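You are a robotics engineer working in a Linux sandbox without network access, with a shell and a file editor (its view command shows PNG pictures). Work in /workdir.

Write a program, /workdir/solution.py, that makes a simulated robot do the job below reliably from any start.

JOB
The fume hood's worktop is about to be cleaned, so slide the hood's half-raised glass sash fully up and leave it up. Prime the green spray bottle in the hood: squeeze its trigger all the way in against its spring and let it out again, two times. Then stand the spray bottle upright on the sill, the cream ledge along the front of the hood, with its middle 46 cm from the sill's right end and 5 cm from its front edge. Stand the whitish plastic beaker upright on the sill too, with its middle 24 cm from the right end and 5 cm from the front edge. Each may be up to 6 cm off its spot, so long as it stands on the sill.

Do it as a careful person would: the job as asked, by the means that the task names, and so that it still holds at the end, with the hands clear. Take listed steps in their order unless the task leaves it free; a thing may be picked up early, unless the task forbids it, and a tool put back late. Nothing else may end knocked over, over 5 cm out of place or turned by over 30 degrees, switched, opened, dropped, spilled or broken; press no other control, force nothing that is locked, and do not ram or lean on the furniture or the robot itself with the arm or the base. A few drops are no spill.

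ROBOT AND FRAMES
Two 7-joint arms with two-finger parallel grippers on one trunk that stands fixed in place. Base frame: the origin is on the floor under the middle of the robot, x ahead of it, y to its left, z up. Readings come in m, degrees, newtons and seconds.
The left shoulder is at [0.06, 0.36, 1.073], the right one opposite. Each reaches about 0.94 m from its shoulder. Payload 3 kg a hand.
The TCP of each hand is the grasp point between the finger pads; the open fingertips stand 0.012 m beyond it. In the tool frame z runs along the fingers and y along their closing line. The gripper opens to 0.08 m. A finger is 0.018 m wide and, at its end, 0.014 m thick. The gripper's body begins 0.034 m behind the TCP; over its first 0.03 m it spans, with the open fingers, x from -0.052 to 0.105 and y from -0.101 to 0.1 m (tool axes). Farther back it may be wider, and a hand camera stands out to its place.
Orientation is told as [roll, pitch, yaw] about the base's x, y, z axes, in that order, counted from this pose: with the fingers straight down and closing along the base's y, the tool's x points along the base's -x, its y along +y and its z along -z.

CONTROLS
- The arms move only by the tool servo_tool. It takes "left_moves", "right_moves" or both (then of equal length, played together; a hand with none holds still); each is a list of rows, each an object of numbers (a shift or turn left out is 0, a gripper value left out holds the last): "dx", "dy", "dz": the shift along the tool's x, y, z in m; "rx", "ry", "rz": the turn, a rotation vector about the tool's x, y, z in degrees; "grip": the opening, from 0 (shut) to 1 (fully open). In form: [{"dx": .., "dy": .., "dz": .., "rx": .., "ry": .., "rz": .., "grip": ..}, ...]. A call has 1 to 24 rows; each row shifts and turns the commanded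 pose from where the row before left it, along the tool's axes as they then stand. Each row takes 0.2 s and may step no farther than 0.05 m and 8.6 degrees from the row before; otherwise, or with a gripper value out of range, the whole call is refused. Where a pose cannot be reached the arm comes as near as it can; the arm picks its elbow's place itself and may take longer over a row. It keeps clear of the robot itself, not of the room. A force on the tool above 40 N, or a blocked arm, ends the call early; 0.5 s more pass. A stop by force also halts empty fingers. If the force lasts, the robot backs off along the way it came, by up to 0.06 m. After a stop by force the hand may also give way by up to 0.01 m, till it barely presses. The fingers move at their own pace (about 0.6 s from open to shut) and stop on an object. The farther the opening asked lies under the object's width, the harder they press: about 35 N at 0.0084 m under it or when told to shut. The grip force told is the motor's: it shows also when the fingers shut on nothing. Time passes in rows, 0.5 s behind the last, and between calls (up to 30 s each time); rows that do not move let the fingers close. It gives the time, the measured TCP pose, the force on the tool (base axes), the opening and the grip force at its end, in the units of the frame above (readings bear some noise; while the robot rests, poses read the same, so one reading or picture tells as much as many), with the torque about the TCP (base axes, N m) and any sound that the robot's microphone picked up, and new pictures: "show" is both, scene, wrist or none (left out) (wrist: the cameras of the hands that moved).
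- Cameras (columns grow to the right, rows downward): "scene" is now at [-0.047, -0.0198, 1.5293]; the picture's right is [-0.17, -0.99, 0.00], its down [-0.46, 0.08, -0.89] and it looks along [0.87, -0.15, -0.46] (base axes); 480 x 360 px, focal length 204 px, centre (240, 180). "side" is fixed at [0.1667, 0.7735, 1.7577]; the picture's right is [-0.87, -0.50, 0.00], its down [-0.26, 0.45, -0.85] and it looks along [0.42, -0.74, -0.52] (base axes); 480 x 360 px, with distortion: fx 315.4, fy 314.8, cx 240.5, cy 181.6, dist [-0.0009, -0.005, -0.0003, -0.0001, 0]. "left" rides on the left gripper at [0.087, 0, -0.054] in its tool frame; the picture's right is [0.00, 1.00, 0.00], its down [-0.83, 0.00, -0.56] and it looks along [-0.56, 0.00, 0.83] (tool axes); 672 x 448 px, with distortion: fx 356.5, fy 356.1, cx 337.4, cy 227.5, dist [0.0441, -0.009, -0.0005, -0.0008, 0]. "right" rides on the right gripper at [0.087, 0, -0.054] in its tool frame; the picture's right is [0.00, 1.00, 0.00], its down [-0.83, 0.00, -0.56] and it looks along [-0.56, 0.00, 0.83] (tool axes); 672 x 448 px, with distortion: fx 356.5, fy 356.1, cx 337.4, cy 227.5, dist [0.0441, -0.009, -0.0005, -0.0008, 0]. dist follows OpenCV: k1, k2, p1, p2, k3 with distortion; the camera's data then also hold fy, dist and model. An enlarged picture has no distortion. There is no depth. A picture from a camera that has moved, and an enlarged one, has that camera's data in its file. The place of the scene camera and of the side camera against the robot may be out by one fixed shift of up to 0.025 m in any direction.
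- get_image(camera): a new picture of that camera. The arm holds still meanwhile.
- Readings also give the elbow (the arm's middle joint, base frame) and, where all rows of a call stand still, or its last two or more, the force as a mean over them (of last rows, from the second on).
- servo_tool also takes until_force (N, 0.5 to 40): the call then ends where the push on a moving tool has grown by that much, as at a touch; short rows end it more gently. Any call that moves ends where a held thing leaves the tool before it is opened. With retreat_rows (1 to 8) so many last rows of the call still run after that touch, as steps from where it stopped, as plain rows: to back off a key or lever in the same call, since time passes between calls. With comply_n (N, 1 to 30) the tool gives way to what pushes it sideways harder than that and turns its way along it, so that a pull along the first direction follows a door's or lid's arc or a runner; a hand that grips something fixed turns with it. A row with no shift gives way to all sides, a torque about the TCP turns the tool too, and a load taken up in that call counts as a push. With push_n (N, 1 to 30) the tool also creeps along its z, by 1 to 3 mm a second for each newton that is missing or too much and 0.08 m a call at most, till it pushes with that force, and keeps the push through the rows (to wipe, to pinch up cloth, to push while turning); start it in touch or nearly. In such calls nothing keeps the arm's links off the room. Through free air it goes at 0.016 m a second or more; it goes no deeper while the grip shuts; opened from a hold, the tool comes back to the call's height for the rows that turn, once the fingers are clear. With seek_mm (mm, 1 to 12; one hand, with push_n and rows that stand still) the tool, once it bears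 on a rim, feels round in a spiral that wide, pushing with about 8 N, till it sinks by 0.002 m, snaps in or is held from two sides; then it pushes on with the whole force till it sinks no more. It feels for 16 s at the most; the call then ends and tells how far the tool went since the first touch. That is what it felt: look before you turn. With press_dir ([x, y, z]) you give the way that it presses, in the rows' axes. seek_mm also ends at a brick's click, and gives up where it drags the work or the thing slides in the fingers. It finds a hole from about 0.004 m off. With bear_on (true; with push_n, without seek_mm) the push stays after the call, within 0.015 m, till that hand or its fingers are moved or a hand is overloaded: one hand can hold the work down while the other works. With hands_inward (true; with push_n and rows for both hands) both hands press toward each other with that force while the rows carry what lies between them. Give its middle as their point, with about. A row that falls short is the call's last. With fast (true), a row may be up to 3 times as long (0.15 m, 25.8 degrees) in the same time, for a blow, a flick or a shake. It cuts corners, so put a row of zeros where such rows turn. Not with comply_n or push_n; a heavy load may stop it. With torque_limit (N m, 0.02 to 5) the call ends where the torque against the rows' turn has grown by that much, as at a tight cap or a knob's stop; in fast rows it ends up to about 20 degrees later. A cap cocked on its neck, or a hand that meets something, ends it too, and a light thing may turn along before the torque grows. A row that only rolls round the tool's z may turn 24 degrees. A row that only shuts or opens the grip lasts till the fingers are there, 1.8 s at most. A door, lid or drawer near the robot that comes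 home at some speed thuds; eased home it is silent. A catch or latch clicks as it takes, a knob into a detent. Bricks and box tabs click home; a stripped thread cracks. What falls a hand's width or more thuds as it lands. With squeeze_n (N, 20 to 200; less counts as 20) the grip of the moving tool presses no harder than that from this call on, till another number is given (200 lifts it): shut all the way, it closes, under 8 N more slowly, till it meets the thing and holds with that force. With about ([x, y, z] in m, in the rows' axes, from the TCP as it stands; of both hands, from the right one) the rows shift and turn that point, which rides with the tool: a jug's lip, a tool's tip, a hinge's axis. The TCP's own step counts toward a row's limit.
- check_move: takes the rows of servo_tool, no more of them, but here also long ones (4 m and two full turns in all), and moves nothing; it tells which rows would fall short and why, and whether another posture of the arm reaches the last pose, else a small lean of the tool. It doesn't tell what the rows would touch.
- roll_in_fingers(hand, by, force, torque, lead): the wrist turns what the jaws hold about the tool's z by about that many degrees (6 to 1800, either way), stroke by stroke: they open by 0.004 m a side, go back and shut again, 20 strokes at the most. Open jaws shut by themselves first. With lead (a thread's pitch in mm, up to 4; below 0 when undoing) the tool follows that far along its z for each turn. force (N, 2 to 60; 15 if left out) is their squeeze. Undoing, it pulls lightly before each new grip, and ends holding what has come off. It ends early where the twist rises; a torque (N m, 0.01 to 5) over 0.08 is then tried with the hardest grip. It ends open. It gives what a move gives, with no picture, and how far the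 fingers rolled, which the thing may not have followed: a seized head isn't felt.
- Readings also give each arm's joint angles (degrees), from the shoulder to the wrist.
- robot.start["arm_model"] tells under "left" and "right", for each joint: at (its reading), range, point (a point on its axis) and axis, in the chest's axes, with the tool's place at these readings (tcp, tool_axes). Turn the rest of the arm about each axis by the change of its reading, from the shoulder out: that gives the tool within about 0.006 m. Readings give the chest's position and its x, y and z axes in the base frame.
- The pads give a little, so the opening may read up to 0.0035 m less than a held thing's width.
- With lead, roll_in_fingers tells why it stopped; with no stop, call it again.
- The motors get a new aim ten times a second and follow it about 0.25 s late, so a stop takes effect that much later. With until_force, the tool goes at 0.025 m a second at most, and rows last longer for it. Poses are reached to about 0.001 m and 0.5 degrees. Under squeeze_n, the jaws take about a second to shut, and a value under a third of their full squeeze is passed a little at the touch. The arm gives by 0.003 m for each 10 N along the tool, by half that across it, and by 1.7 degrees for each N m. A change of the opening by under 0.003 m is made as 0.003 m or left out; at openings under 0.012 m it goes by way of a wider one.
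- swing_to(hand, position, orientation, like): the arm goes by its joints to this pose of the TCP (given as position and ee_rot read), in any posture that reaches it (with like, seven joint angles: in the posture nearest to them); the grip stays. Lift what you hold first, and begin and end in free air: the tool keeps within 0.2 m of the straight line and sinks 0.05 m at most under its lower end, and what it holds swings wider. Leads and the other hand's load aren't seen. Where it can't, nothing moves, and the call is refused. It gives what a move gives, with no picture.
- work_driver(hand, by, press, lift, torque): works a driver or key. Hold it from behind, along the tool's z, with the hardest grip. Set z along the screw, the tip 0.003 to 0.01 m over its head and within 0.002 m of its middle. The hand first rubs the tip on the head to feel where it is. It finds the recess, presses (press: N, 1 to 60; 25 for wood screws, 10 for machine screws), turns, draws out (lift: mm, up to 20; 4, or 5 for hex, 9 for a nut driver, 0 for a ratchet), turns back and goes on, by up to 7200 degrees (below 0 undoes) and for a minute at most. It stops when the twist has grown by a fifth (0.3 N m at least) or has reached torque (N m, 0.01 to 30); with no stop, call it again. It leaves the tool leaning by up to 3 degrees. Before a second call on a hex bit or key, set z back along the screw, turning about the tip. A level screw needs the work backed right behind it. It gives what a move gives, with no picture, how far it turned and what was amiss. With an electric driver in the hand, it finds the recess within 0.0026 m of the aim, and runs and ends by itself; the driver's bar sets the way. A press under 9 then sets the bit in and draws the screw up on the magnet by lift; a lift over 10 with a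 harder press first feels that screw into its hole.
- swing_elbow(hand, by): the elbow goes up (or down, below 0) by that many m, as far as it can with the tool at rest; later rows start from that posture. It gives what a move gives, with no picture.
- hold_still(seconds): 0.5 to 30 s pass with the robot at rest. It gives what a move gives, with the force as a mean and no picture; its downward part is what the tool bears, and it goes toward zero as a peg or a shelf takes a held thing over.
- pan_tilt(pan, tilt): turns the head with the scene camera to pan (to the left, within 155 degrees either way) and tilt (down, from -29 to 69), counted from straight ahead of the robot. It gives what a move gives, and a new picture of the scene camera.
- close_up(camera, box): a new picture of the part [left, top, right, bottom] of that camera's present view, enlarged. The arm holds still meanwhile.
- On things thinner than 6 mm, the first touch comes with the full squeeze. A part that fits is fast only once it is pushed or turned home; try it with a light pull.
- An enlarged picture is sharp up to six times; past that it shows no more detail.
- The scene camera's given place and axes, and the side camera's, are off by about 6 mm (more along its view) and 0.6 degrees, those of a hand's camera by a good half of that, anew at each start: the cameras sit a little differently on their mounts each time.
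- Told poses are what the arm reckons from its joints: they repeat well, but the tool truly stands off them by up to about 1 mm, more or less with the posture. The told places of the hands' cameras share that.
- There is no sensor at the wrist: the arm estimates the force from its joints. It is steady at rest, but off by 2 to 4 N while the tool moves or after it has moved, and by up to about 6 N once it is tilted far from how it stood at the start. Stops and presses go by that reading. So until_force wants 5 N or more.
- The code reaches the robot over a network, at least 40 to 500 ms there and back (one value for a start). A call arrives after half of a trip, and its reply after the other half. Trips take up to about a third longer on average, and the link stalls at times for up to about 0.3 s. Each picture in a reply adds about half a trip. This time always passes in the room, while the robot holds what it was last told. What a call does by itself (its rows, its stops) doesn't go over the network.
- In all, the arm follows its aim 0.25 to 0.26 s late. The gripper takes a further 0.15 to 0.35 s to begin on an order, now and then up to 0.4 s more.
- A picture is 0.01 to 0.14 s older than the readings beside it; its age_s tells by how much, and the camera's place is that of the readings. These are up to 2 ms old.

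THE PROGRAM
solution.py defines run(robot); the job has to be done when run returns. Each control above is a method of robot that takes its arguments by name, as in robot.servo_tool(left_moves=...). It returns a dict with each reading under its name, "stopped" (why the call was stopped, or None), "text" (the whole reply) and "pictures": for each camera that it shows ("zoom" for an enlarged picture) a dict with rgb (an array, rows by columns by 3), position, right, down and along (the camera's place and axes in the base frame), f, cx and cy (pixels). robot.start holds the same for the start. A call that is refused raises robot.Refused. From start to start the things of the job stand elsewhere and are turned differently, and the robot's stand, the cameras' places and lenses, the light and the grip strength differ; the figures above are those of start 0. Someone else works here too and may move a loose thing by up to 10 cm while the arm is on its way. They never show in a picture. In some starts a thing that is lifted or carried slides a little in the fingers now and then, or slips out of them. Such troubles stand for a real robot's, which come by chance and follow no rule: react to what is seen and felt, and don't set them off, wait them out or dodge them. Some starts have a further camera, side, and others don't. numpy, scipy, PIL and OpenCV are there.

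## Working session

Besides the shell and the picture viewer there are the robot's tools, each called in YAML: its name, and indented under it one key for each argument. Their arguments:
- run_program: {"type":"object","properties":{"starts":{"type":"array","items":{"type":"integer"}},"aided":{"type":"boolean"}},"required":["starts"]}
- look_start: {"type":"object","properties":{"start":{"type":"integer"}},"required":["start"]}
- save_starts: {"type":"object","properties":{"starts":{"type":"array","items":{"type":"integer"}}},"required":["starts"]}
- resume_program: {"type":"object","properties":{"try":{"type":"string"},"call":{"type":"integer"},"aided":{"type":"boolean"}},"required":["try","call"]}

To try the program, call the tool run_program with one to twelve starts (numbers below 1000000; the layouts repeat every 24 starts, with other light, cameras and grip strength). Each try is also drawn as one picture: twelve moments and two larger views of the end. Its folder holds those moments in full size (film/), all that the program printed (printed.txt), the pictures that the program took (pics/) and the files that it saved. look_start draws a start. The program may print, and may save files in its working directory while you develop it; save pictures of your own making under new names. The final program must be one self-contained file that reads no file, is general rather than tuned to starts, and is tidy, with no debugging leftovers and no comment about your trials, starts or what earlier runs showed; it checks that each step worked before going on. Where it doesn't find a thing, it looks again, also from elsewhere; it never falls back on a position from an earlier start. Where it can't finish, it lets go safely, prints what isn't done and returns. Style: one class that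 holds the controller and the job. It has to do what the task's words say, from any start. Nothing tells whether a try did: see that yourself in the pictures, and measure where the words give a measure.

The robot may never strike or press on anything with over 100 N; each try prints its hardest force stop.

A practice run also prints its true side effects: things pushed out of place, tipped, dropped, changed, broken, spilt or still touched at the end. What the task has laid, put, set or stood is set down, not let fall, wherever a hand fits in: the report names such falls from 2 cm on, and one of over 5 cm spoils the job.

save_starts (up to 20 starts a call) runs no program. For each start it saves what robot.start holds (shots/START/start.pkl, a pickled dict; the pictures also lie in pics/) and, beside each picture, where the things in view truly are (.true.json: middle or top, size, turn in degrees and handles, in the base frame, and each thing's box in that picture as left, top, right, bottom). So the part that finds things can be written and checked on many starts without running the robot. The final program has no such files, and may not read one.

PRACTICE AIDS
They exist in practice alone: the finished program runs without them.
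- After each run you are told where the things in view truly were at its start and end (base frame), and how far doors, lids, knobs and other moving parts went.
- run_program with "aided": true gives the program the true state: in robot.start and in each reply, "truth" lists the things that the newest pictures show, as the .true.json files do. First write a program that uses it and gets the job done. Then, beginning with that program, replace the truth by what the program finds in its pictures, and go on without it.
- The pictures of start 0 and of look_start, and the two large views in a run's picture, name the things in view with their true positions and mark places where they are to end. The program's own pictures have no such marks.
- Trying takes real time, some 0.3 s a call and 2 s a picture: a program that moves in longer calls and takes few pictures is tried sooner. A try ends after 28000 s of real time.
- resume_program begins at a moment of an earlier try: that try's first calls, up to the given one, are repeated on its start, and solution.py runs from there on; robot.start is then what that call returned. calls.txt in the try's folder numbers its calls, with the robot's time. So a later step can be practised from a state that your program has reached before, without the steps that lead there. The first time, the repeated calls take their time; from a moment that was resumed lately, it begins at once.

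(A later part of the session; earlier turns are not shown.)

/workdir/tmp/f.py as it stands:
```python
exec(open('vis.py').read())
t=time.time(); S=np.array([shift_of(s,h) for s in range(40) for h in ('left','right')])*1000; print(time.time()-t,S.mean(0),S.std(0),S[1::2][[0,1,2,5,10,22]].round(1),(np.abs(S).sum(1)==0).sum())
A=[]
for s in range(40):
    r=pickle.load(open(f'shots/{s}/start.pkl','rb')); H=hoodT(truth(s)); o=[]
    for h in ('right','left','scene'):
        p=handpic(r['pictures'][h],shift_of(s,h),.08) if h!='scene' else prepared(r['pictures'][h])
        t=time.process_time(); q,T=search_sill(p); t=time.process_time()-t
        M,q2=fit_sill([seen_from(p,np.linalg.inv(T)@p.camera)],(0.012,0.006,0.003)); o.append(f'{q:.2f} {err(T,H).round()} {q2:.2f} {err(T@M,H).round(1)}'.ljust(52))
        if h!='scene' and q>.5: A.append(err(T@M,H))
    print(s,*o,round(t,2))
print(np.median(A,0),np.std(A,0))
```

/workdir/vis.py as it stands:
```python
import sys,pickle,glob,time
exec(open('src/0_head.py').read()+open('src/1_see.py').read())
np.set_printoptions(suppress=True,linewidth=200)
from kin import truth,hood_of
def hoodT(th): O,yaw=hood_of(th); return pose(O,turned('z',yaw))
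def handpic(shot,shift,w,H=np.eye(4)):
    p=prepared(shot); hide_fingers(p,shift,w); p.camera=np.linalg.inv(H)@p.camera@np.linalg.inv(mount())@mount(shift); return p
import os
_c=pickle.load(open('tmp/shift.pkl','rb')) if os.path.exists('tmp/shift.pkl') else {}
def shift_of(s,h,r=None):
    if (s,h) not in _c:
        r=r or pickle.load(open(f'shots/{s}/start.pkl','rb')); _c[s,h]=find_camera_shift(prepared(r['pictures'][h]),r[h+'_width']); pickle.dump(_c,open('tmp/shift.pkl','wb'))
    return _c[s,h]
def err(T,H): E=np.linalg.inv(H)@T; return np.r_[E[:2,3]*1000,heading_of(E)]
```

```bash
cd /workdir; sed -i '1s/$/; sys.path.insert(0,".")/' vis.py; OMP_NUM_THREADS=1 python3 tmp/f.py
```

```text
16.676188707351685 [ 0.013125   -0.50892857  0.16982143] [2.97471968 2.5972443  3.49359453] [[-1.1 -2.5 -1.4]
 [-1.9  0.3  4. ]
 [ 4.2  3.3 -4.5]
 [ 3.3 -3.9 -6.2]
 [ 0.8  0.2 -3.6]
 [-1.6  1.1  7. ]] 0
0 0.89 [ 3. 16.  0.] 0.48 [ 5.7 -2.7  0.5]             0.88 [ 3. 24.  0.] 0.50 [ 5.8 15.8 -0.1]             0.94 [43. 16.  0.] 0.37 [44.2 -2.4  0.8]             0.56
1 0.89 [11. 12.  0.] 0.49 [ 8.8 -1.9  0. ]             0.90 [ 3. 12.  0.] 0.46 [ 3.2  7.9 -0.1]             0.93 [27.  4.  0.] 0.36 [ 26.9 -12.1   0.4]          0.55
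2 0.89 [11.  4.  0.] 0.52 [  8.3 -14.    0.2]          0.69 [ 11. 156.   0.] 0.32 [ 10.3 149.3   0. ]       0.93 [43. -4.  0.] 0.44 [ 38.8 -20.9   0.5]          0.56
3 0.90 [13. 16.  0.] 0.53 [11.8  7.8 -0.1]             0.86 [13. 16.  0.] 0.53 [11.9  8.9 -0. ]             0.94 [13.  8.  0.] 0.48 [12.3 -6.6  0.1]             0.56
4 0.85 [ 5. 20.  0.] 0.52 [ 9.2 -5.5  0.5]             0.87 [ 5. 12.  0.] 0.50 [ 6.4 10.9 -0.1]             0.96 [ 37. -12.   0.] 0.42 [ 39.  -23.2  -0.1]       0.55
5 0.90 [ 9. 12.  0.] 0.48 [10.3 -5.2 -0.1]             0.85 [ 9. 12.  0.] 0.48 [11.9  9.4  0.1]             0.86 [17. 12.  0.] 0.40 [15.6 -9.7  0.8]             0.52
6 0.91 [11.  8.  0.] 0.52 [16.  -5.9  0.6]             0.77 [35. -8.  0.] 0.41 [ 34.5 -39.1   0.1]          0.92 [ 3. 16.  0.] 0.44 [-1.2  2.1 -0.5]             0.54
7 0.91 [ 3. 10.  0.] 0.46 [ 6.4 -8.4 -0.3]             0.88 [19. 10.  0.] 0.48 [17.1  7.8  0.3]             0.91 [19.  2.  0.] 0.38 [ 21.5 -21.2   0.4]          0.56
8 0.91 [11. 10.  0.] 0.48 [10.3 -6.9  0.1]             0.87 [11. 10.  0.] 0.50 [ 10.6 -15.1  -0.3]          0.92 [27.  2.  0.] 0.32 [ 27.5 -11.5   0.1]          0.5
9 0.87 [13.  4.  0.] 0.45 [ 13.2 -12.1  -0.1]          0.88 [13. 12.  0.] 0.48 [12.9  8.6 -0.1]             0.91 [ 37. -12.   0.] 0.36 [ 33.6 -26.6   0.3]       0.47
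10 0.88 [ 5. 10.  0.] 0.47 [ 9.5 -6.1  0.6]             0.88 [13. 18.  0.] 0.48 [13.9  9.8 -0.1]             0.93 [45.  2.  0.] 0.38 [ 43.7 -10.4   0.9]          0.42
11 0.89 [13.  8.  0.] 0.52 [11.4 -8.5 -0.5]             0.87 [13.  8.  0.] 0.51 [13.2  6.5  0.1]             0.89 [5. 0. 0.] 0.45 [  7.7 -20.2  -0.5]             0.51
12 0.89 [ 5. 18.  0.] 0.54 [ 5.6 -6.4  0.4]             0.89 [13. 18.  0.] 0.50 [12.  11.3  0.1]             0.92 [13. 10.  0.] 0.46 [15.9 -1.2 -0.3]             0.54
13 0.88 [ 1. 10.  0.] 0.39 [ 5.  -0.5  0.1]             0.89 [ 1. 10.  0.] 0.44 [ 3.3 -6.9 -0.2]             0.91 [17. 10.  0.] 0.33 [21.4 -1.2  0.5]             0.55
14 0.87 [13. 16.  0.] 0.54 [11.7 -2.4  0.1]             0.80 [ 5. 16.  0.] 0.49 [10.   8.5  0.1]             0.87 [21.  8.  0.] 0.41 [21.2 -9.6 -0.6]             0.47
15 0.89 [ 7. 18.  0.] 0.49 [11.7 -8.2  0.3]             0.88 [ 7. 18.  0.] 0.44 [ 5.5 16.1  0. ]             0.91 [ 7. 18.  0.] 0.41 [ 7.3  0.  -0.5]             0.57
16 0.90 [ 3. 10.  0.] 0.47 [ 4.7 -8.   0.1]             0.87 [ 3. 10.  0.] 0.45 [ 6.2  6.6 -0.3]             0.91 [-5. -6.  0.] 0.41 [ -3.6 -12.4   0.2]          0.6
17 0.91 [17.  8.  0.] 0.44 [16.3 -5.5  0.1]             0.87 [ 9. 16.  0.] 0.48 [ 8.7  6.3 -0.2]             0.92 [1. 0. 0.] 0.40 [  2.  -11.2   0.1]             0.55
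18 0.89 [ 7. 10.  0.] 0.42 [12.4 -8.   0.3]             0.71 [-20. 325.  -6.] 0.26 [-35.7 322.4  -7.2]       0.91 [39. -6.  0.] 0.34 [ 34.7 -25.5  -0.1]          0.56
19 0.85 [ 9. 12.  0.] 0.58 [12.3 -4.9 -0.1]             0.77 [ 1. 20.  0.] 0.52 [ 5.3  9.5 -0.1]             0.93 [25. 20.  0.] 0.50 [25.2  1.6 -0.3]             0.56
20 0.89 [ 3. 12.  0.] 0.48 [  5.6 -10.5   0. ]          0.83 [ 3. 20.  0.] 0.46 [ 0.7 15.5  0.2]             0.91 [19.  4.  0.] 0.35 [ 20.4 -10.2   0.4]          0.57
21 0.83 [-1. 54.  0.] 0.56 [ 3.  50.3 -0.3]             0.84 [ 7. 62.  0.] 0.48 [ 9.1 47.8  0.1]             0.79 [-18.  15.  -3.] 0.48 [-15.3  -6.9  -1.3]       0.57
22 0.84 [11. 18.  0.] 0.53 [10.5  7.4 -0.1]             0.71 [ 29. 768.  15.] 0.11 [ 57.2 776.3  17.4]       0.92 [51. 10.  0.] 0.33 [49.3 -5.5 -0.1]             0.55
23 0.91 [5. 8. 0.] 0.48 [ 5.1 -5.9  0.5]                0.87 [13. 16.  0.] 0.50 [15.6 12.3  0.3]             0.92 [29. -8.  0.] 0.42 [ 26.5 -24.5   0.5]          0.56
24 0.91 [3. 8. 0.] 0.44 [ 2.7 -2.5  0.1]                0.86 [-5.  8.  0.] 0.45 [-1.3 -8.9 -0.5]             0.91 [43.  8.  0.] 0.39 [38.4 -5.5  0.2]             0.5
25 0.90 [11. 12.  0.] 0.51 [12.1 -5.2 -0.5]             0.89 [11. 12.  0.] 0.50 [11.2  1.9  0.1]             0.95 [51.  4.  0.] 0.36 [ 50.5 -16.2   0.4]          0.56
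26 0.91 [11.  4.  0.] 0.45 [ 10.2 -10.2  -0.1]          0.91 [ 3. 20.  0.] 0.44 [ 5.9 16.6 -0.3]             0.93 [35.  4.  0.] 0.40 [ 37.6 -16.2   0.6]          0.54
27 0.93 [5. 8. 0.] 0.52 [ 4.3 -3.6 -0.5]                0.80 [13. 16.  0.] 0.53 [10.2 12.3 -0.1]             0.89 [37. 16.  0.] 0.49 [33.3 -5.4  0.5]             0.54
28 0.86 [ 5. 12.  0.] 0.56 [ 2.9 -8.6 -0.1]             0.83 [ 5. 12.  0.] 0.54 [ 8.6 10.1 -0.3]             0.89 [21. 12.  0.] 0.49 [14.8 -4.5 -1. ]             0.56
29 0.83 [ 9. 20.  0.] 0.59 [ 9.8 -6.2 -0.2]             0.74 [ 1. 20.  0.] 0.51 [ 4.8 11.8 -0.5]             0.85 [33.  4.  0.] 0.53 [32.8 -9.9 -0.7]             0.54
30 0.92 [11. 16.  0.] 0.48 [15.  -3.1  0.7]             0.88 [-5. 24.  0.] 0.50 [-0.5 13.1 -0.3]             0.93 [ 43. -16.   0.] 0.43 [ 38.9 -29.5   0. ]       0.56
31 0.91 [11. 10.  0.] 0.49 [13.1 -8.   0.1]             0.87 [11. 18.  0.] 0.50 [16.  10.9  0.5]             0.95 [19. -6.  0.] 0.37 [ 17.1 -16.5  -0.3]          0.55
32 0.92 [ 3. 10.  0.] 0.47 [ 6.  -1.6  0. ]             0.90 [ 3. 18.  0.] 0.47 [ 2.4 -4.9 -0.7]             0.92 [11.  2.  0.] 0.34 [11.9 -8.5 -0.1]             0.56
33 0.89 [-3. 20.  0.] 0.46 [0.8 0.9 0.3]                0.86 [ 5. 20.  0.] 0.46 [ 4.  16.6 -0.5]             0.91 [ 61. -12.   0.] 0.40 [ 60.5 -29.2  -0.3]       0.55
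34 0.88 [13. 10.  0.] 0.47 [ 9.3 -2.7  0.1]             0.85 [ 5. 18.  0.] 0.50 [ 7.8 12.  -0.4]             0.94 [29. -6.  0.] 0.41 [ 28.8 -15.7   0.6]          0.53
35 0.85 [ 5. 16.  0.] 0.53 [10.  -7.6 -0.1]             0.85 [13. 16.  0.] 0.52 [15.8 13.4  0.3]             0.94 [29. -8.  0.] 0.45 [ 26.9 -20.7  -0.1]          0.52
36 0.90 [ 5. 18.  0.] 0.53 [ 5.5 -7.1 -0.4]             0.91 [ 5. 18.  0.] 0.51 [ 6.9 11.6 -0.3]             0.93 [ 21. -22.   0.] 0.46 [ 20.9 -32.9   0.5]       0.53
37 0.88 [ 9. 10.  0.] 0.48 [ 7.3 -8.4 -0.1]             0.86 [ 9. 10.  0.] 0.47 [13.9  0.3  0.3]             0.92 [41. 18.  0.] 0.40 [39.2  4.1 -0.5]             0.45
38 0.89 [13.  8.  0.] 0.49 [15.3 -3.6  0. ]             0.88 [13.  8.  0.] 0.49 [ 15.  -19.7  -0.1]          0.88 [33.  4. -3.] 0.42 [ 33.4 -12.2  -1.6]          0.51
39 0.89 [ 7. 18.  0.] 0.48 [ 9.4 -7.5  0.3]             0.90 [15. 10.  0.] 0.47 [14.3  8.5 -0. ]             0.94 [ 7. 10.  0.] 0.37 [ 6.3  2.1 -0.5]             0.56
[ 9.45 -1.75 -0.  ] [ 8.96862499 94.77205797  2.12654704]
```

```bash
cd /workdir && ls && wc -l src/* && cat src/0_head.py src/1_see.py
```

```text
base.py
e1.py
e2.py
e3.py
kin.py
mk.sh
mock.py
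mont.py
ortho.py
pics
runs
shots
solution.py
src
start0
t1.py
t2.py
t3.py
t4.py
t5.py
tab.py
tmp
vis.py
  124 src/0_head.py
  140 src/1_see.py
  215 src/2_ctl.py
   62 src/3_stub.py
  257 src/4_job.py
   41 src/9_dev.py
   25 src/x1.py
   28 src/x2.py
  892 total
"""Raise the fume hood's sash, prime the spray bottle, and stand it and the beaker on the sill.

All work is planned in the hood's frame: its origin is on the floor under the sill's front right
corner, x runs into the hood, y along the sill to the left and z up. Poses are 4 x 4 matrices.
Lengths are in metres and angles in degrees, except for the joint angles (radians).
"""
import itertools
import warnings
from types import SimpleNamespace

import cv2
import numpy as np
from scipy.optimize import least_squares, minimize
from scipy.spatial.transform import Rotation

# The hood.
WORKTOP, SILL, SILL_DEPTH, SILL_FACE, SILL_END = 0.896, 0.918, 0.088, 0.043, 0.0
HANDLE_X, HANDLE_LENGTH, RAIL_X, RAIL_HEIGHT = 0.014, 0.09, 0.038, 0.045
FIXTURES = [                                    # boxes to keep clear of: x, x, y, y, z, z
    (-0.016, 1, -1, 0.004, 0, 3),               # right wall and post
    (-0.06, 1, -1, -0.13, 0, 3),                # cabinet beside the hood
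    (-0.065, 0, -0.097, -0.04, 1.148, 1.206),   # gas knob
    (-0.045, 0, -0.11, -0.05, 0.9, 0.99),       # plug
    (0, SILL_DEPTH, 0, 1.02, 0, SILL),          # sill
    (0, 1, 0, 1.02, 0, WORKTOP),                # worktop
    (0.163, 0.35, 0.208, 0.39, 0, 0.999),       # cooling bath
    (0.16, 0.3, 0.3, 0.38, 0, 1.035),           # its hoses
    (0.36, 1, 0, 0.25, 0, 1.2),                 # desiccator
    (0.11, 1, 0.52, 1.02, 0, 1.06),             # heating mantle
    (0.2, 1, 0.44, 1.02, 0, 1.5),               # stand and glassware
    (-0.1, 1, 0.7, 1.02, 0, 1.5),               # gas hose
    (-0.6, 0, 0.7, 1.5, 0, 1.05),               # box in front of the hood
]
TURNING_SPOTS = [(0.145, 0.125), (0.145, 0.117), (0.16, 0.12)]   # free worktop beside the bath

# The job: where the two things are to stand (from the sill's front edge, from its right end).
BOTTLE_SPOT, BEAKER_SPOT, SPOT_TOLERANCE = (0.05, 0.46), (0.05, 0.24), 0.04
SQUEEZES = 2

# The spray bottle, about its axis and from its foot; the nozzle points along its x.
NECK_GRIP, TRIGGER_GRIP, HEAD_GRIP = 0.139, 0.168, 0.215
COLLAR_RADIUS, TRIGGER_OUT, TRIGGER_IN = 0.0165, 0.0475, 0.0365
BOTTLE_BALLS = ([(x, y, z, 0.012) for x in (-0.028, 0, 0.028) for y in (-0.014, 0.014)
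                 for z in (0.012, 0.045, 0.075)] + [(0, 0, 0.1, 0.032), (0, 0, 0.145, 0.017)]
                + [(x, 0, z, 0.017) for x in (-0.024, 0.008, 0.042) for z in (0.17, 0.21)])

# The beaker.
BEAKER_HEIGHT, BEAKER_RIM, BEAKER_BASE, BEAKER_GRIP = 0.096, 0.0325, 0.026, 0.074
BEAKER_BALLS = ([(0.024 * np.cos(a), 0.024 * np.sin(a), 0.089, 0.009) for a in np.arange(12) * np.pi / 6]
                + [(0, 0, 0.065, 0.031), (0, 0, 0.027, 0.027)])

# The hand, in the tool's frame.
FULL_OPENING = 0.08
FINGERS_DOWN = np.diag([-1.0, 1.0, -1.0])
CAMERA_PLACE, CAMERA_DIP = np.array([0.0864, 0, -0.0533]), 34.26
FINGER_EDGES = np.array([                       # from the pad's face: one end, the other, the way across
    [(0.0082, 0.0093, -0.004), (0.0082, 0.0093, 0.009), (0, 1, 0)],
    [(0.0082, 0.0142, -0.004), (0.0082, 0.0142, 0.009), (0, 1, 0)],
    [(0.0082, 0.001, 0.01), (0.0082, 0.013, 0.01), (0.7, 0, 0.7)],
    [(0.006, 0.0085, -0.0049), (-0.005, 0.0085, -0.0049), (0, 1, 0)],
    [(0.0072, 0.0094, -0.0059), (0.0072, 0.0125, -0.01), (0, 0.78, 0.62)]])
FINGER_BLOCKS = [[(-0.001, 0.011), (0.015, 0.011), (-0.001, -0.006), (0.016, -0.006)],
                 [(0.008, -0.004), (0.016, -0.004), (0.018, -0.02), (0.03, -0.02)]]
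HAND_BALLS = ([(0, 0, -0.23, 0.05), (0, 0, -0.19, 0.05), (0, 0, -0.14, 0.046), (0, 0.075, -0.13, 0.025),
               (0, -0.08, -0.13, 0.025), (0.091, 0, -0.068, 0.02), (-0.034, 0, -0.062, 0.022)]
              + [(x, y, -0.045, 0.01) for x in (-0.011, 0.011) for y in np.linspace(-0.092, 0.092, 9)]
              + [(0, y, -0.085, 0.029) for y in np.linspace(-0.072, 0.072, 5)])
FINGER_BALLS = [(0, s * y, z, 0.011) for s in (-1, 1) for y, z in ((0.047, 0.002), (0.056, -0.024))]
LEVEL_POSTURE = np.array([35.0, 10.0, -15.0, 120.0, -130.0, 45.0, -35.0])   # elbow up, camera on top
MIN_CLEARANCE, GOOD_CLEARANCE = 0.005, 0.02


def wrap(angle):
    return (angle + 180) % 360 - 180


def turned(axis, angle):
    return Rotation.from_euler(axis, angle, degrees=True).as_matrix()


def pose(position, axes):
    result = np.eye(4)
    result[:3, :3], result[:3, 3] = axes, position
    return result


def apply(frame, points):
    return np.asarray(points, float) @ frame[:3, :3].T + frame[:3, 3]


def aimed(position, heading, pitch, roll=0):
    """The tool pose with the fingers along a heading, pitched down, and the camera on top."""
    return pose(position, turned("z", heading) @ turned("y", pitch - 90) @ FINGERS_DOWN @ turned("z", 180 + roll))


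def backed(tool, distance):
    """The tool drawn back from what it points at, rising by 30 degrees at the most."""
    way = tool[:3, 2].copy()
    way[2] = max(way[2], -0.577 * np.linalg.norm(way[:2]))
    return pose(tool[:3, 3] - distance * way / np.linalg.norm(way), tool[:3, :3])


def shifted(tool, shift):
    return pose(tool[:3, 3] + shift, tool[:3, :3])


def heading_of(frame):
    return np.degrees(np.arctan2(frame[1, 0], frame[0, 0]))


def lean_of(frame):
    return np.degrees(np.arccos(min(1.0, frame[2, 2])))


def gap_between(a, b):
    """How far two poses lie apart: the distance and the angle."""
    return (np.linalg.norm(a[:3, 3] - b[:3, 3]),
            np.degrees(Rotation.from_matrix(a[:3, :3].T @ b[:3, :3]).magnitude()))


def placed_balls(frame, balls):
    balls = np.array(balls)
    return np.column_stack([apply(frame, balls[:, :3]), balls[:, 3]])



def prepared(shot):
    """A picture with its camera: the pose in the base frame and the lens."""
    rgb = np.asarray(shot["rgb"], np.float32)
    return SimpleNamespace(
        rgb=rgb, light=np.log(rgb.mean(2) + 10), hidden=np.zeros(rgb.shape[:2], np.uint8),
        camera=pose(shot["position"], np.column_stack([shot["right"], shot["down"], shot["along"]])),
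        focal=np.array([shot["f"], shot.get("fy", shot["f"])]), centre=np.array([shot["cx"], shot["cy"]]) - 0.5,
        lens=np.zeros(5) if shot.get("dist") is None else np.array(shot["dist"]))


def project(picture, points):
    local = (points - picture.camera[:3, 3]) @ picture.camera[:3, :3]
    flat = local[..., :2] / np.maximum(local[..., 2:], 1e-3)
    square = np.minimum((flat ** 2).sum(-1, keepdims=True), 3)
    k1, k2, p1, p2, k3 = picture.lens
    scale = 1 + square * (k1 + square * (k2 + square * k3)) + 2 * (p2 * flat[..., :1] + p1 * flat[..., 1:])
    return picture.centre + picture.focal * (flat * scale + square * [p2, p1])


def smoothed(picture, layer, blur):
    """A blurred layer of the picture, which is NaN where the fingers hide the view."""
    layer = cv2.GaussianBlur(layer, (0, 0), blur)
    layer[picture.hidden > 0] = np.nan
    return layer


def sample(picture, layer, points):
    """The layer's values at rows and columns of points; NaN where they aren't in view."""
    return cv2.remap(layer, project(picture, points).astype(np.float32), None, cv2.INTER_LINEAR,
                     borderValue=(np.nan,) * 4)


def climb(score, start, step, halvings):
    """Raise a score, which takes rows of parameters, by ever finer steps; gives the parameters and it."""
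    here = np.array(start, float)
    moves = np.array(list(itertools.product((0, -1, 1), repeat=len(here)))) * step
    for _ in range(halvings + 1):
        for _ in range(12):
            scores = score(here + moves)
            here = here + moves[scores.argmax()]
            if scores.argmax() == 0:
                break
        moves = moves / 2
    return here, scores.max()


def contrast(picture, layer, points, across):
    """How much higher the layer is on one side of these edge points; 0 where that can't be seen."""
    return np.nan_to_num(sample(picture, layer, points + across) - sample(picture, layer, points - across))


def along_edges(edges, count):
    """Evenly spread points on straight edges, and for each the way across its edge."""
    edges = np.asarray(edges, float)
    return np.linspace(edges[:, 0], edges[:, 1], count, axis=1).reshape(-1, 3), np.repeat(edges[:, 2], count, 0)


def seen_from(picture, camera):
    return SimpleNamespace(**{**vars(picture), "camera": camera})


def fill(canvas, pixels, value):
    """Paint the convex outline of these pixel positions."""
    outline = cv2.convexHull(np.round(np.clip(pixels, -5000, 5000) * 16).astype(np.int32))
    cv2.fillConvexPoly(canvas, outline, value, shift=4)


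def mount(shift=0.0):
    """A hand camera's pose in its tool's frame."""
    return pose(CAMERA_PLACE + shift, turned("y", -CAMERA_DIP) @ turned("z", 90))


def find_camera_shift(picture, width):
    """How far a hand camera sits from its told place, judged by where it sees the fingers."""
    picture = seen_from(picture, mount())
    points, across = along_edges(FINGER_EDGES + np.outer((width / 2, width / 2, 0), (0, 1, 0)), 5)
    points, across = (np.concatenate([part, part * [1, -1, 1]]) for part in (points, across))

    def score(blur):
        layer = smoothed(picture, picture.light, blur)
        return lambda shifts: np.sqrt(np.abs(contrast(picture, layer, points - shifts[:, None], 4e-4 * blur * across))).mean(1)

    shifts = np.array(list(itertools.product(np.linspace(-0.012, 0.012, 15), repeat=3)))
    starts = shifts[np.argsort(-score(2.0)(shifts))[:4]]
    fine = score(1.0)
    shift, quality = max((climb(fine, start, 6e-4, 2) for start in starts), key=lambda fit: fit[1])
    return shift if quality > 0.35 else np.zeros(3)


def hide_fingers(picture, shift, width):
    for side, block in itertools.product((-1, 1), FINGER_BLOCKS):
        corners = [(x, side * (width / 2 + y), z) for x in (-0.011, 0.0095) for y, z in block]
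        fill(picture.hidden, project(seen_from(picture, mount(shift)), np.array(corners)), 1)


def search_sill(picture):
    """Search a picture for the right end of a long bright ledge; gives the score and the hood's frame."""
    cell, best = 0.008, (0.0, None)
    layer = smoothed(picture, picture.light, 1.0)
    plan = np.stack(np.meshgrid(np.arange(0.3, 1.2, cell), np.arange(-0.9, 1.0, cell), [SILL], indexing="ij"), -1)[:, :, 0]
    bright = np.nanpercentile(layer, 98)
    for yaw in range(-75, 76, 3):
        top = sample(picture, layer, plan @ turned("z", yaw).T)

        def step(rows, columns):
            return np.nan_to_num(np.clip((top - np.roll(top, (-rows, -columns), (0, 1))) / 0.25, -1, 1))

        def mean(values, rows, columns):
            size = (columns[1] - columns[0], rows[1] - rows[0])
            return np.roll(cv2.blur(values, size, anchor=(0, 0), borderType=cv2.BORDER_CONSTANT), (-rows[0], -columns[0]), (0, 1))

        lit = np.nan_to_num(np.clip(1.5 - (bright - top) / 0.6, 0, 1))
        front, back, end = lit * step(-2, 0), lit * step(2, 0), lit * step(0, -3)
        score = (mean(front, (1, 2), (1, 55)) + mean(front, (1, 2), (1, 12)) - mean(front, (1, 2), (-14, -1))
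                 + mean(back, (10, 11), (1, 30)) + mean(end, (1, 9), (1, 3)) + mean(lit, (1, 10), (1, 55))) / 5
        row, column = np.unravel_index(score.argmax(), score.shape)
        if score[row, column] > best[0]:
            best = (score[row, column], pose(turned("z", yaw) @ (plan[row, column] * [1, 1, 0]), turned("z", yaw)))
    return best


def fit_sill(pictures, reaches):
    """The small move of the hood's frame that lays the sill's edges on those in the pictures, and its score."""
    low = SILL - SILL_FACE
    edges = ([[(0, y, SILL), (0, y + 0.15, SILL), (1, 0, 0)] for y in (0.01, 0.18, 0.35)]
             + [[(SILL_DEPTH, y, SILL), (SILL_DEPTH, y + 0.15, SILL), (-1, 0, 0)] for y in (0.01, 0.18)]
             + [[(0.002, SILL_END, SILL), (0.08, SILL_END, SILL), (0, 1, 0)],
                [(0, SILL_END, SILL), (0, SILL_END, low), (0, 1, 0)]])
    points, across = along_edges(edges, 12)
    layers = [smoothed(picture, picture.light, 1.0) for picture in pictures]
    move = np.zeros(3)
    for reach in reaches:
        def score(moves):
            placed = points + moves[:, None] * [1, 1, 0] + moves[:, None, 2:] * (points[:, 1:2] - 0.2) * [-3, 0, 0]
            return np.mean([np.tanh(contrast(picture, layer, placed, reach * across) / 0.4).mean(1)
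                            for picture, layer in zip(pictures, layers)], 0)
        move, quality = climb(score, move, reach / 2, 2)
    return pose((move[0] + 0.6 * move[2], move[1], 0), turned("z", np.degrees(3 * move[2]))), quality
```

```bash
cd /workdir && cat src/2_ctl.py
```

```text
class HoodJob:
    """The robot's controller and the job it does at the fume hood."""

    def __init__(self, robot):
        self.robot = robot
        self.reading = dict(robot.start)
        self.hood = np.eye(4)          # the hood's frame in the base frame
        self.commanded = {}            # each tool's commanded pose in the base frame
        self.camera_shift = {}         # each hand camera's offset from its told place, in the tool's axes
        self.sash_edge = None          # height of the sash's lower edge
        self.things = {}               # the bottle's and the beaker's last seen poses
        self.hand = "right"
        self.holding = None
        self.squeezes = 0
        for hand in ("left", "right"):
            self.commanded[hand] = self.measured(hand)

    # ------------------------------------------------------------------ readings

    def call(self, control, **arguments):
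        reply = getattr(self.robot, control)(**arguments)
        self.reading.update(reply)
        return reply

    def measured(self, hand):
        """The measured tool pose in the base frame."""
        axes = turned("xyz", self.reading[hand + "_ee_rot"]) @ FINGERS_DOWN
        return pose(self.reading[hand + "_position"], axes)

    @property
    def tool(self):
        return np.linalg.inv(self.hood) @ self.measured(self.hand)

    @property
    def joints(self):
        return np.radians(self.reading[self.hand + "_joint angles"])

    @property
    def width(self):
        return self.reading[self.hand + "_width"]

    # ------------------------------------------------------------------ the arm's model

    def forward(self, joints):
        """Tool poses, and points on the joints' axes with these axes, for rows of joint angles."""
        model = self.robot.start["arm_model"][self.hand]
        chest = np.linalg.inv(self.hood) @ pose(self.reading["chest position"], np.transpose(self.reading["chest axes"]))
        axes, place = np.tile(chest[:3, :3], (len(joints), 1, 1)), chest[:3, 3]
        points, directions = [], []
        for point, axis, change in zip(model["point"], model["axis"], (joints - np.radians(model["at"])).T):
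            axis = axis / np.linalg.norm(axis)
            points.append(axes @ point + place)
            directions.append(axes @ axis)
            axes = axes @ Rotation.from_rotvec(np.outer(change, axis)).as_matrix()
            place = points[-1] - axes @ point
        tools = np.tile(np.eye(4), (len(joints), 1, 1))
        tools[:, :3, :3], tools[:, :3, 3] = axes @ np.transpose(model["tool_axes"]), axes @ model["tcp"] + place
        return tools, np.stack(points, 1), np.stack(directions, 1)

    def solve(self, targets, joints, rounds):
        """The joint angles for these poses by the least joint motion, and how far they fall short."""
        low, high = np.radians(self.robot.start["arm_model"][self.hand]["range"]).T
        for step in range(rounds + 1):
            tools, points, directions = self.forward(joints)
            twist = Rotation.from_matrix(targets[:, :3, :3] @ tools[:, :3, :3].transpose(0, 2, 1)).as_rotvec()
            error = np.column_stack([targets[:, :3, 3] - tools[:, :3, 3], 0.3 * twist])
            if step == rounds:
                return joints, np.linalg.norm(error, axis=1)
            jacobian = np.concatenate([np.cross(directions, tools[:, None, :3, 3] - points), 0.3 * directions], 2)
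            normal = jacobian.transpose(0, 2, 1) @ jacobian + 3e-4 * np.eye(6)
            change = (jacobian @ np.linalg.solve(normal, error[..., None]))[..., 0]
            change /= np.maximum(1, np.abs(change).max(1) / 0.3)[:, None]
            joints = np.clip(joints + change, low + 0.08, high - 0.08)

    def clearance(self, joints, avoid, loads=None):
        """The least gap from the arm to the hood and the things to avoid, and from its load to these."""
        tools, points, directions = self.forward(joints)
        elbow, wrist = points[:, 3], points[:, 4]
        ahead = directions[:, 4] * np.sign(np.sum(directions[:, 4] * (wrist - elbow), 1))[:, None]
        side = directions[:, 5] * (1 if self.hand == "right" else -1)
        flange = tools[:, :3, 3] - 0.207 * tools[:, :3, 2]
        links = [(elbow, 0.11), (wrist - 0.3 * ahead, 0.06), (wrist - 0.22 * ahead, 0.06),
                 (wrist - 0.14 * ahead + 0.07 * side, 0.045), (wrist - 0.07 * ahead + 0.08 * side, 0.045),
                 (wrist + 0.06 * side, 0.055), (wrist, 0.055), (0.7 * wrist + 0.3 * flange - 0.04 * side, 0.055)]
        on_tool = np.tile(np.array(HAND_BALLS + FINGER_BALLS), (len(joints), 1, 1))
        if loads is not None:
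            on_tool = np.concatenate([on_tool, loads], 1)
        centres = np.concatenate([np.stack([centre for centre, _ in links], 1),
                                  on_tool[..., :3] @ tools[:, :3, :3].transpose(0, 2, 1) + tools[:, None, :3, 3]], 1)
        radii = np.concatenate([[radius for _, radius in links], on_tool[0, :, 3]])
        sash = [] if "sash" not in avoid else [(HANDLE_X - 0.005, 0.08, 0, 1.02, self.sash_edge, 3)]
        boxes = np.array(FIXTURES + sash, np.float32)
        centres = centres.astype(np.float32)[:, :, None]
        outside = np.maximum(np.maximum(boxes[:, ::2] - centres, centres - boxes[:, 1::2]), 0)
        gaps = np.sqrt(np.einsum("nbki,nbki->nbk", outside, outside).min(2))
        for name in set(avoid) & set(self.things):
            balls = placed_balls(self.things[name], BOTTLE_BALLS if name == "bottle" else BEAKER_BALLS).astype(np.float32)
            apart = centres - balls[:, :3]
            gaps = np.minimum(gaps, (np.sqrt(np.einsum("nbki,nbki->nbk", apart, apart)) - balls[:, 3]).min(2))
        return (gaps - radii).min(1)

    def rehearse(self, legs, joints=None):
        """The least clearance along each of many like paths, or -1 where the arm can't follow.

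        Each leg is (the poses it ends at, the things to avoid, the balls of the load or None).
        """
        count = len(legs[0][0])
        joints = np.tile(self.joints if joints is None else joints, (count, 1))
        starts = self.forward(joints)[0]
        least = np.full(count, 1.0)
        for ends, avoid, loads in legs:
            ends = np.array(ends)
            shift = ends[:, :3, 3] - starts[:, :3, 3]
            twist = Rotation.from_matrix(starts[:, :3, :3].transpose(0, 2, 1) @ ends[:, :3, :3]).as_rotvec()
            steps = int(max(np.linalg.norm(shift, axis=1).max() / 0.03, np.linalg.norm(twist, axis=1).max() / 0.14)) + 1
            for part in np.arange(1, steps + 1) / steps:
                live = np.flatnonzero(least > -0.01)
                if not len(live):
                    return least
                targets = starts[live].copy()
                targets[:, :3, 3] += part * shift[live]
                targets[:, :3, :3] = targets[:, :3, :3] @ Rotation.from_rotvec(part * twist[live]).as_matrix()
                joints[live], short = self.solve(targets, joints[live], 3)
                gaps = self.clearance(joints[live], avoid, None if loads is None else np.array(loads)[live])
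                least[live] = np.minimum(least[live], np.where(short < 0.001, gaps, -1))
            starts = ends
        return least

    @staticmethod
    def pick_best(costs, clearances):
        """The index of the cheapest choice, a tight one costing more; None if none is clear."""
        total = np.array(costs, float) + 20 * np.maximum(0, 1 - clearances / GOOD_CLEARANCE) ** 2
        total[clearances < MIN_CLEARANCE] = np.inf
        return int(total.argmin()) if np.isfinite(total).any() else None

    # ------------------------------------------------------------------ moving

    def move(self, *targets, step=0.035, turn=7.0, opening=None, **options):
        """Move the tool through these poses in straight lines; gives why it stopped, or None."""
        rows, here = [], self.commanded[self.hand]
        for target in targets:
            target = self.hood @ target
            distance, angle = gap_between(here, target)
            count = int(max(distance / step, angle / turn)) + 1
            twist = Rotation.from_matrix(here[:3, :3].T @ target[:3, :3]).as_rotvec(degrees=True) / count
            axes = here[:3, :3]
            for _ in range(count):
                shift = axes.T @ (target[:3, 3] - here[:3, 3]) / count
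                rows.append(dict(zip(("dx", "dy", "dz", "rx", "ry", "rz"), map(float, (*shift, *twist)))))
                axes = axes @ Rotation.from_rotvec(twist, degrees=True).as_matrix()
            here = target
        if opening is not None:
            rows[0]["grip"] = opening / FULL_OPENING
        for first in range(0, len(rows), 24):
            stopped = self.call("servo_tool", **{self.hand + "_moves": rows[first:first + 24]}, **options)["stopped"]
            if stopped:
                self.commanded[self.hand] = self.measured(self.hand)
                return stopped
        self.commanded[self.hand] = here
        return None

    def reach(self, *targets, **options):
        """Move through free air and make sure that the tool arrives."""
        stopped = self.move(*targets, **options)
        distance, angle = gap_between(self.tool, targets[-1])
        if not stopped and (distance > 0.003 or angle > 1.5):
            self.commanded[self.hand] = self.measured(self.hand)
            stopped = self.move(targets[-1])
            distance, angle = gap_between(self.tool, targets[-1])
        if stopped or distance > 0.005 or angle > 2.5:
            raise RuntimeError(f"the {self.hand} hand did not get where it should: {stopped or 'it fell short'}")

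    def grip(self, opening, **options):
        """Drive the jaws to an opening; gives the width that they come to."""
        if self.call("servo_tool", **{self.hand + "_moves": [{"grip": opening / FULL_OPENING}]}, **options)["stopped"]:
            self.commanded[self.hand] = self.measured(self.hand)
        return self.width

    def swing(self, target, roll=0):
        """Take the working posture at a pose in front of the hood."""
        seed = LEVEL_POSTURE + [heading_of(self.hood) * (1 if self.hand == "right" else -1), 0, 0, 0, 0, 0, roll]
        joints, short = self.solve(target[None], np.radians(seed)[None], 40)
        if short[0] > 0.001 or self.clearance(joints, ["sash"])[0] < GOOD_CLEARANCE:
            return False
        goal = self.hood @ target
        with warnings.catch_warnings():
            warnings.simplefilter("ignore")     # level fingers are at these angles' gimbal lock
            angles = Rotation.from_matrix(goal[:3, :3] @ FINGERS_DOWN).as_euler("xyz", degrees=True)
        try:
            self.call("swing_to", hand=self.hand, position=goal[:3, 3].tolist(), orientation=angles.tolist(),
                      like=np.degrees(joints[0]).tolist())
        except self.robot.Refused:
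            return False
        self.commanded[self.hand] = self.measured(self.hand)
        return gap_between(self.tool, target)[0] < 0.01

    def choose(self, costs, legs, detours=True):
        """Pick one of many like paths; gives its index and the poses to pass on the way to its start."""
        here = self.tool
        ways = [[], [backed(here, 0.06)], [aimed((-0.04, 0.27, 1.2), -15, 15)], [aimed((-0.02, 0.3, 1.27), -5, 40)]]
        for way in ways if detours else ways[:1]:
            lead = [([via] * len(costs), legs[0][1], None) for via in way]
            best = self.pick_best(costs, self.rehearse(lead + legs))
            if best is not None:
                return best, way
        return None, None

    def park(self, hand):
        """Move an idle hand aside, before its own shoulder."""
        working, self.hand = self.hand, hand
        side = 1 if hand == "left" else -1
        self.move(np.linalg.inv(self.hood) @ pose((0.27, 0.42 * side, 1.5), FINGERS_DOWN), step=0.045)
        self.hand = working
```

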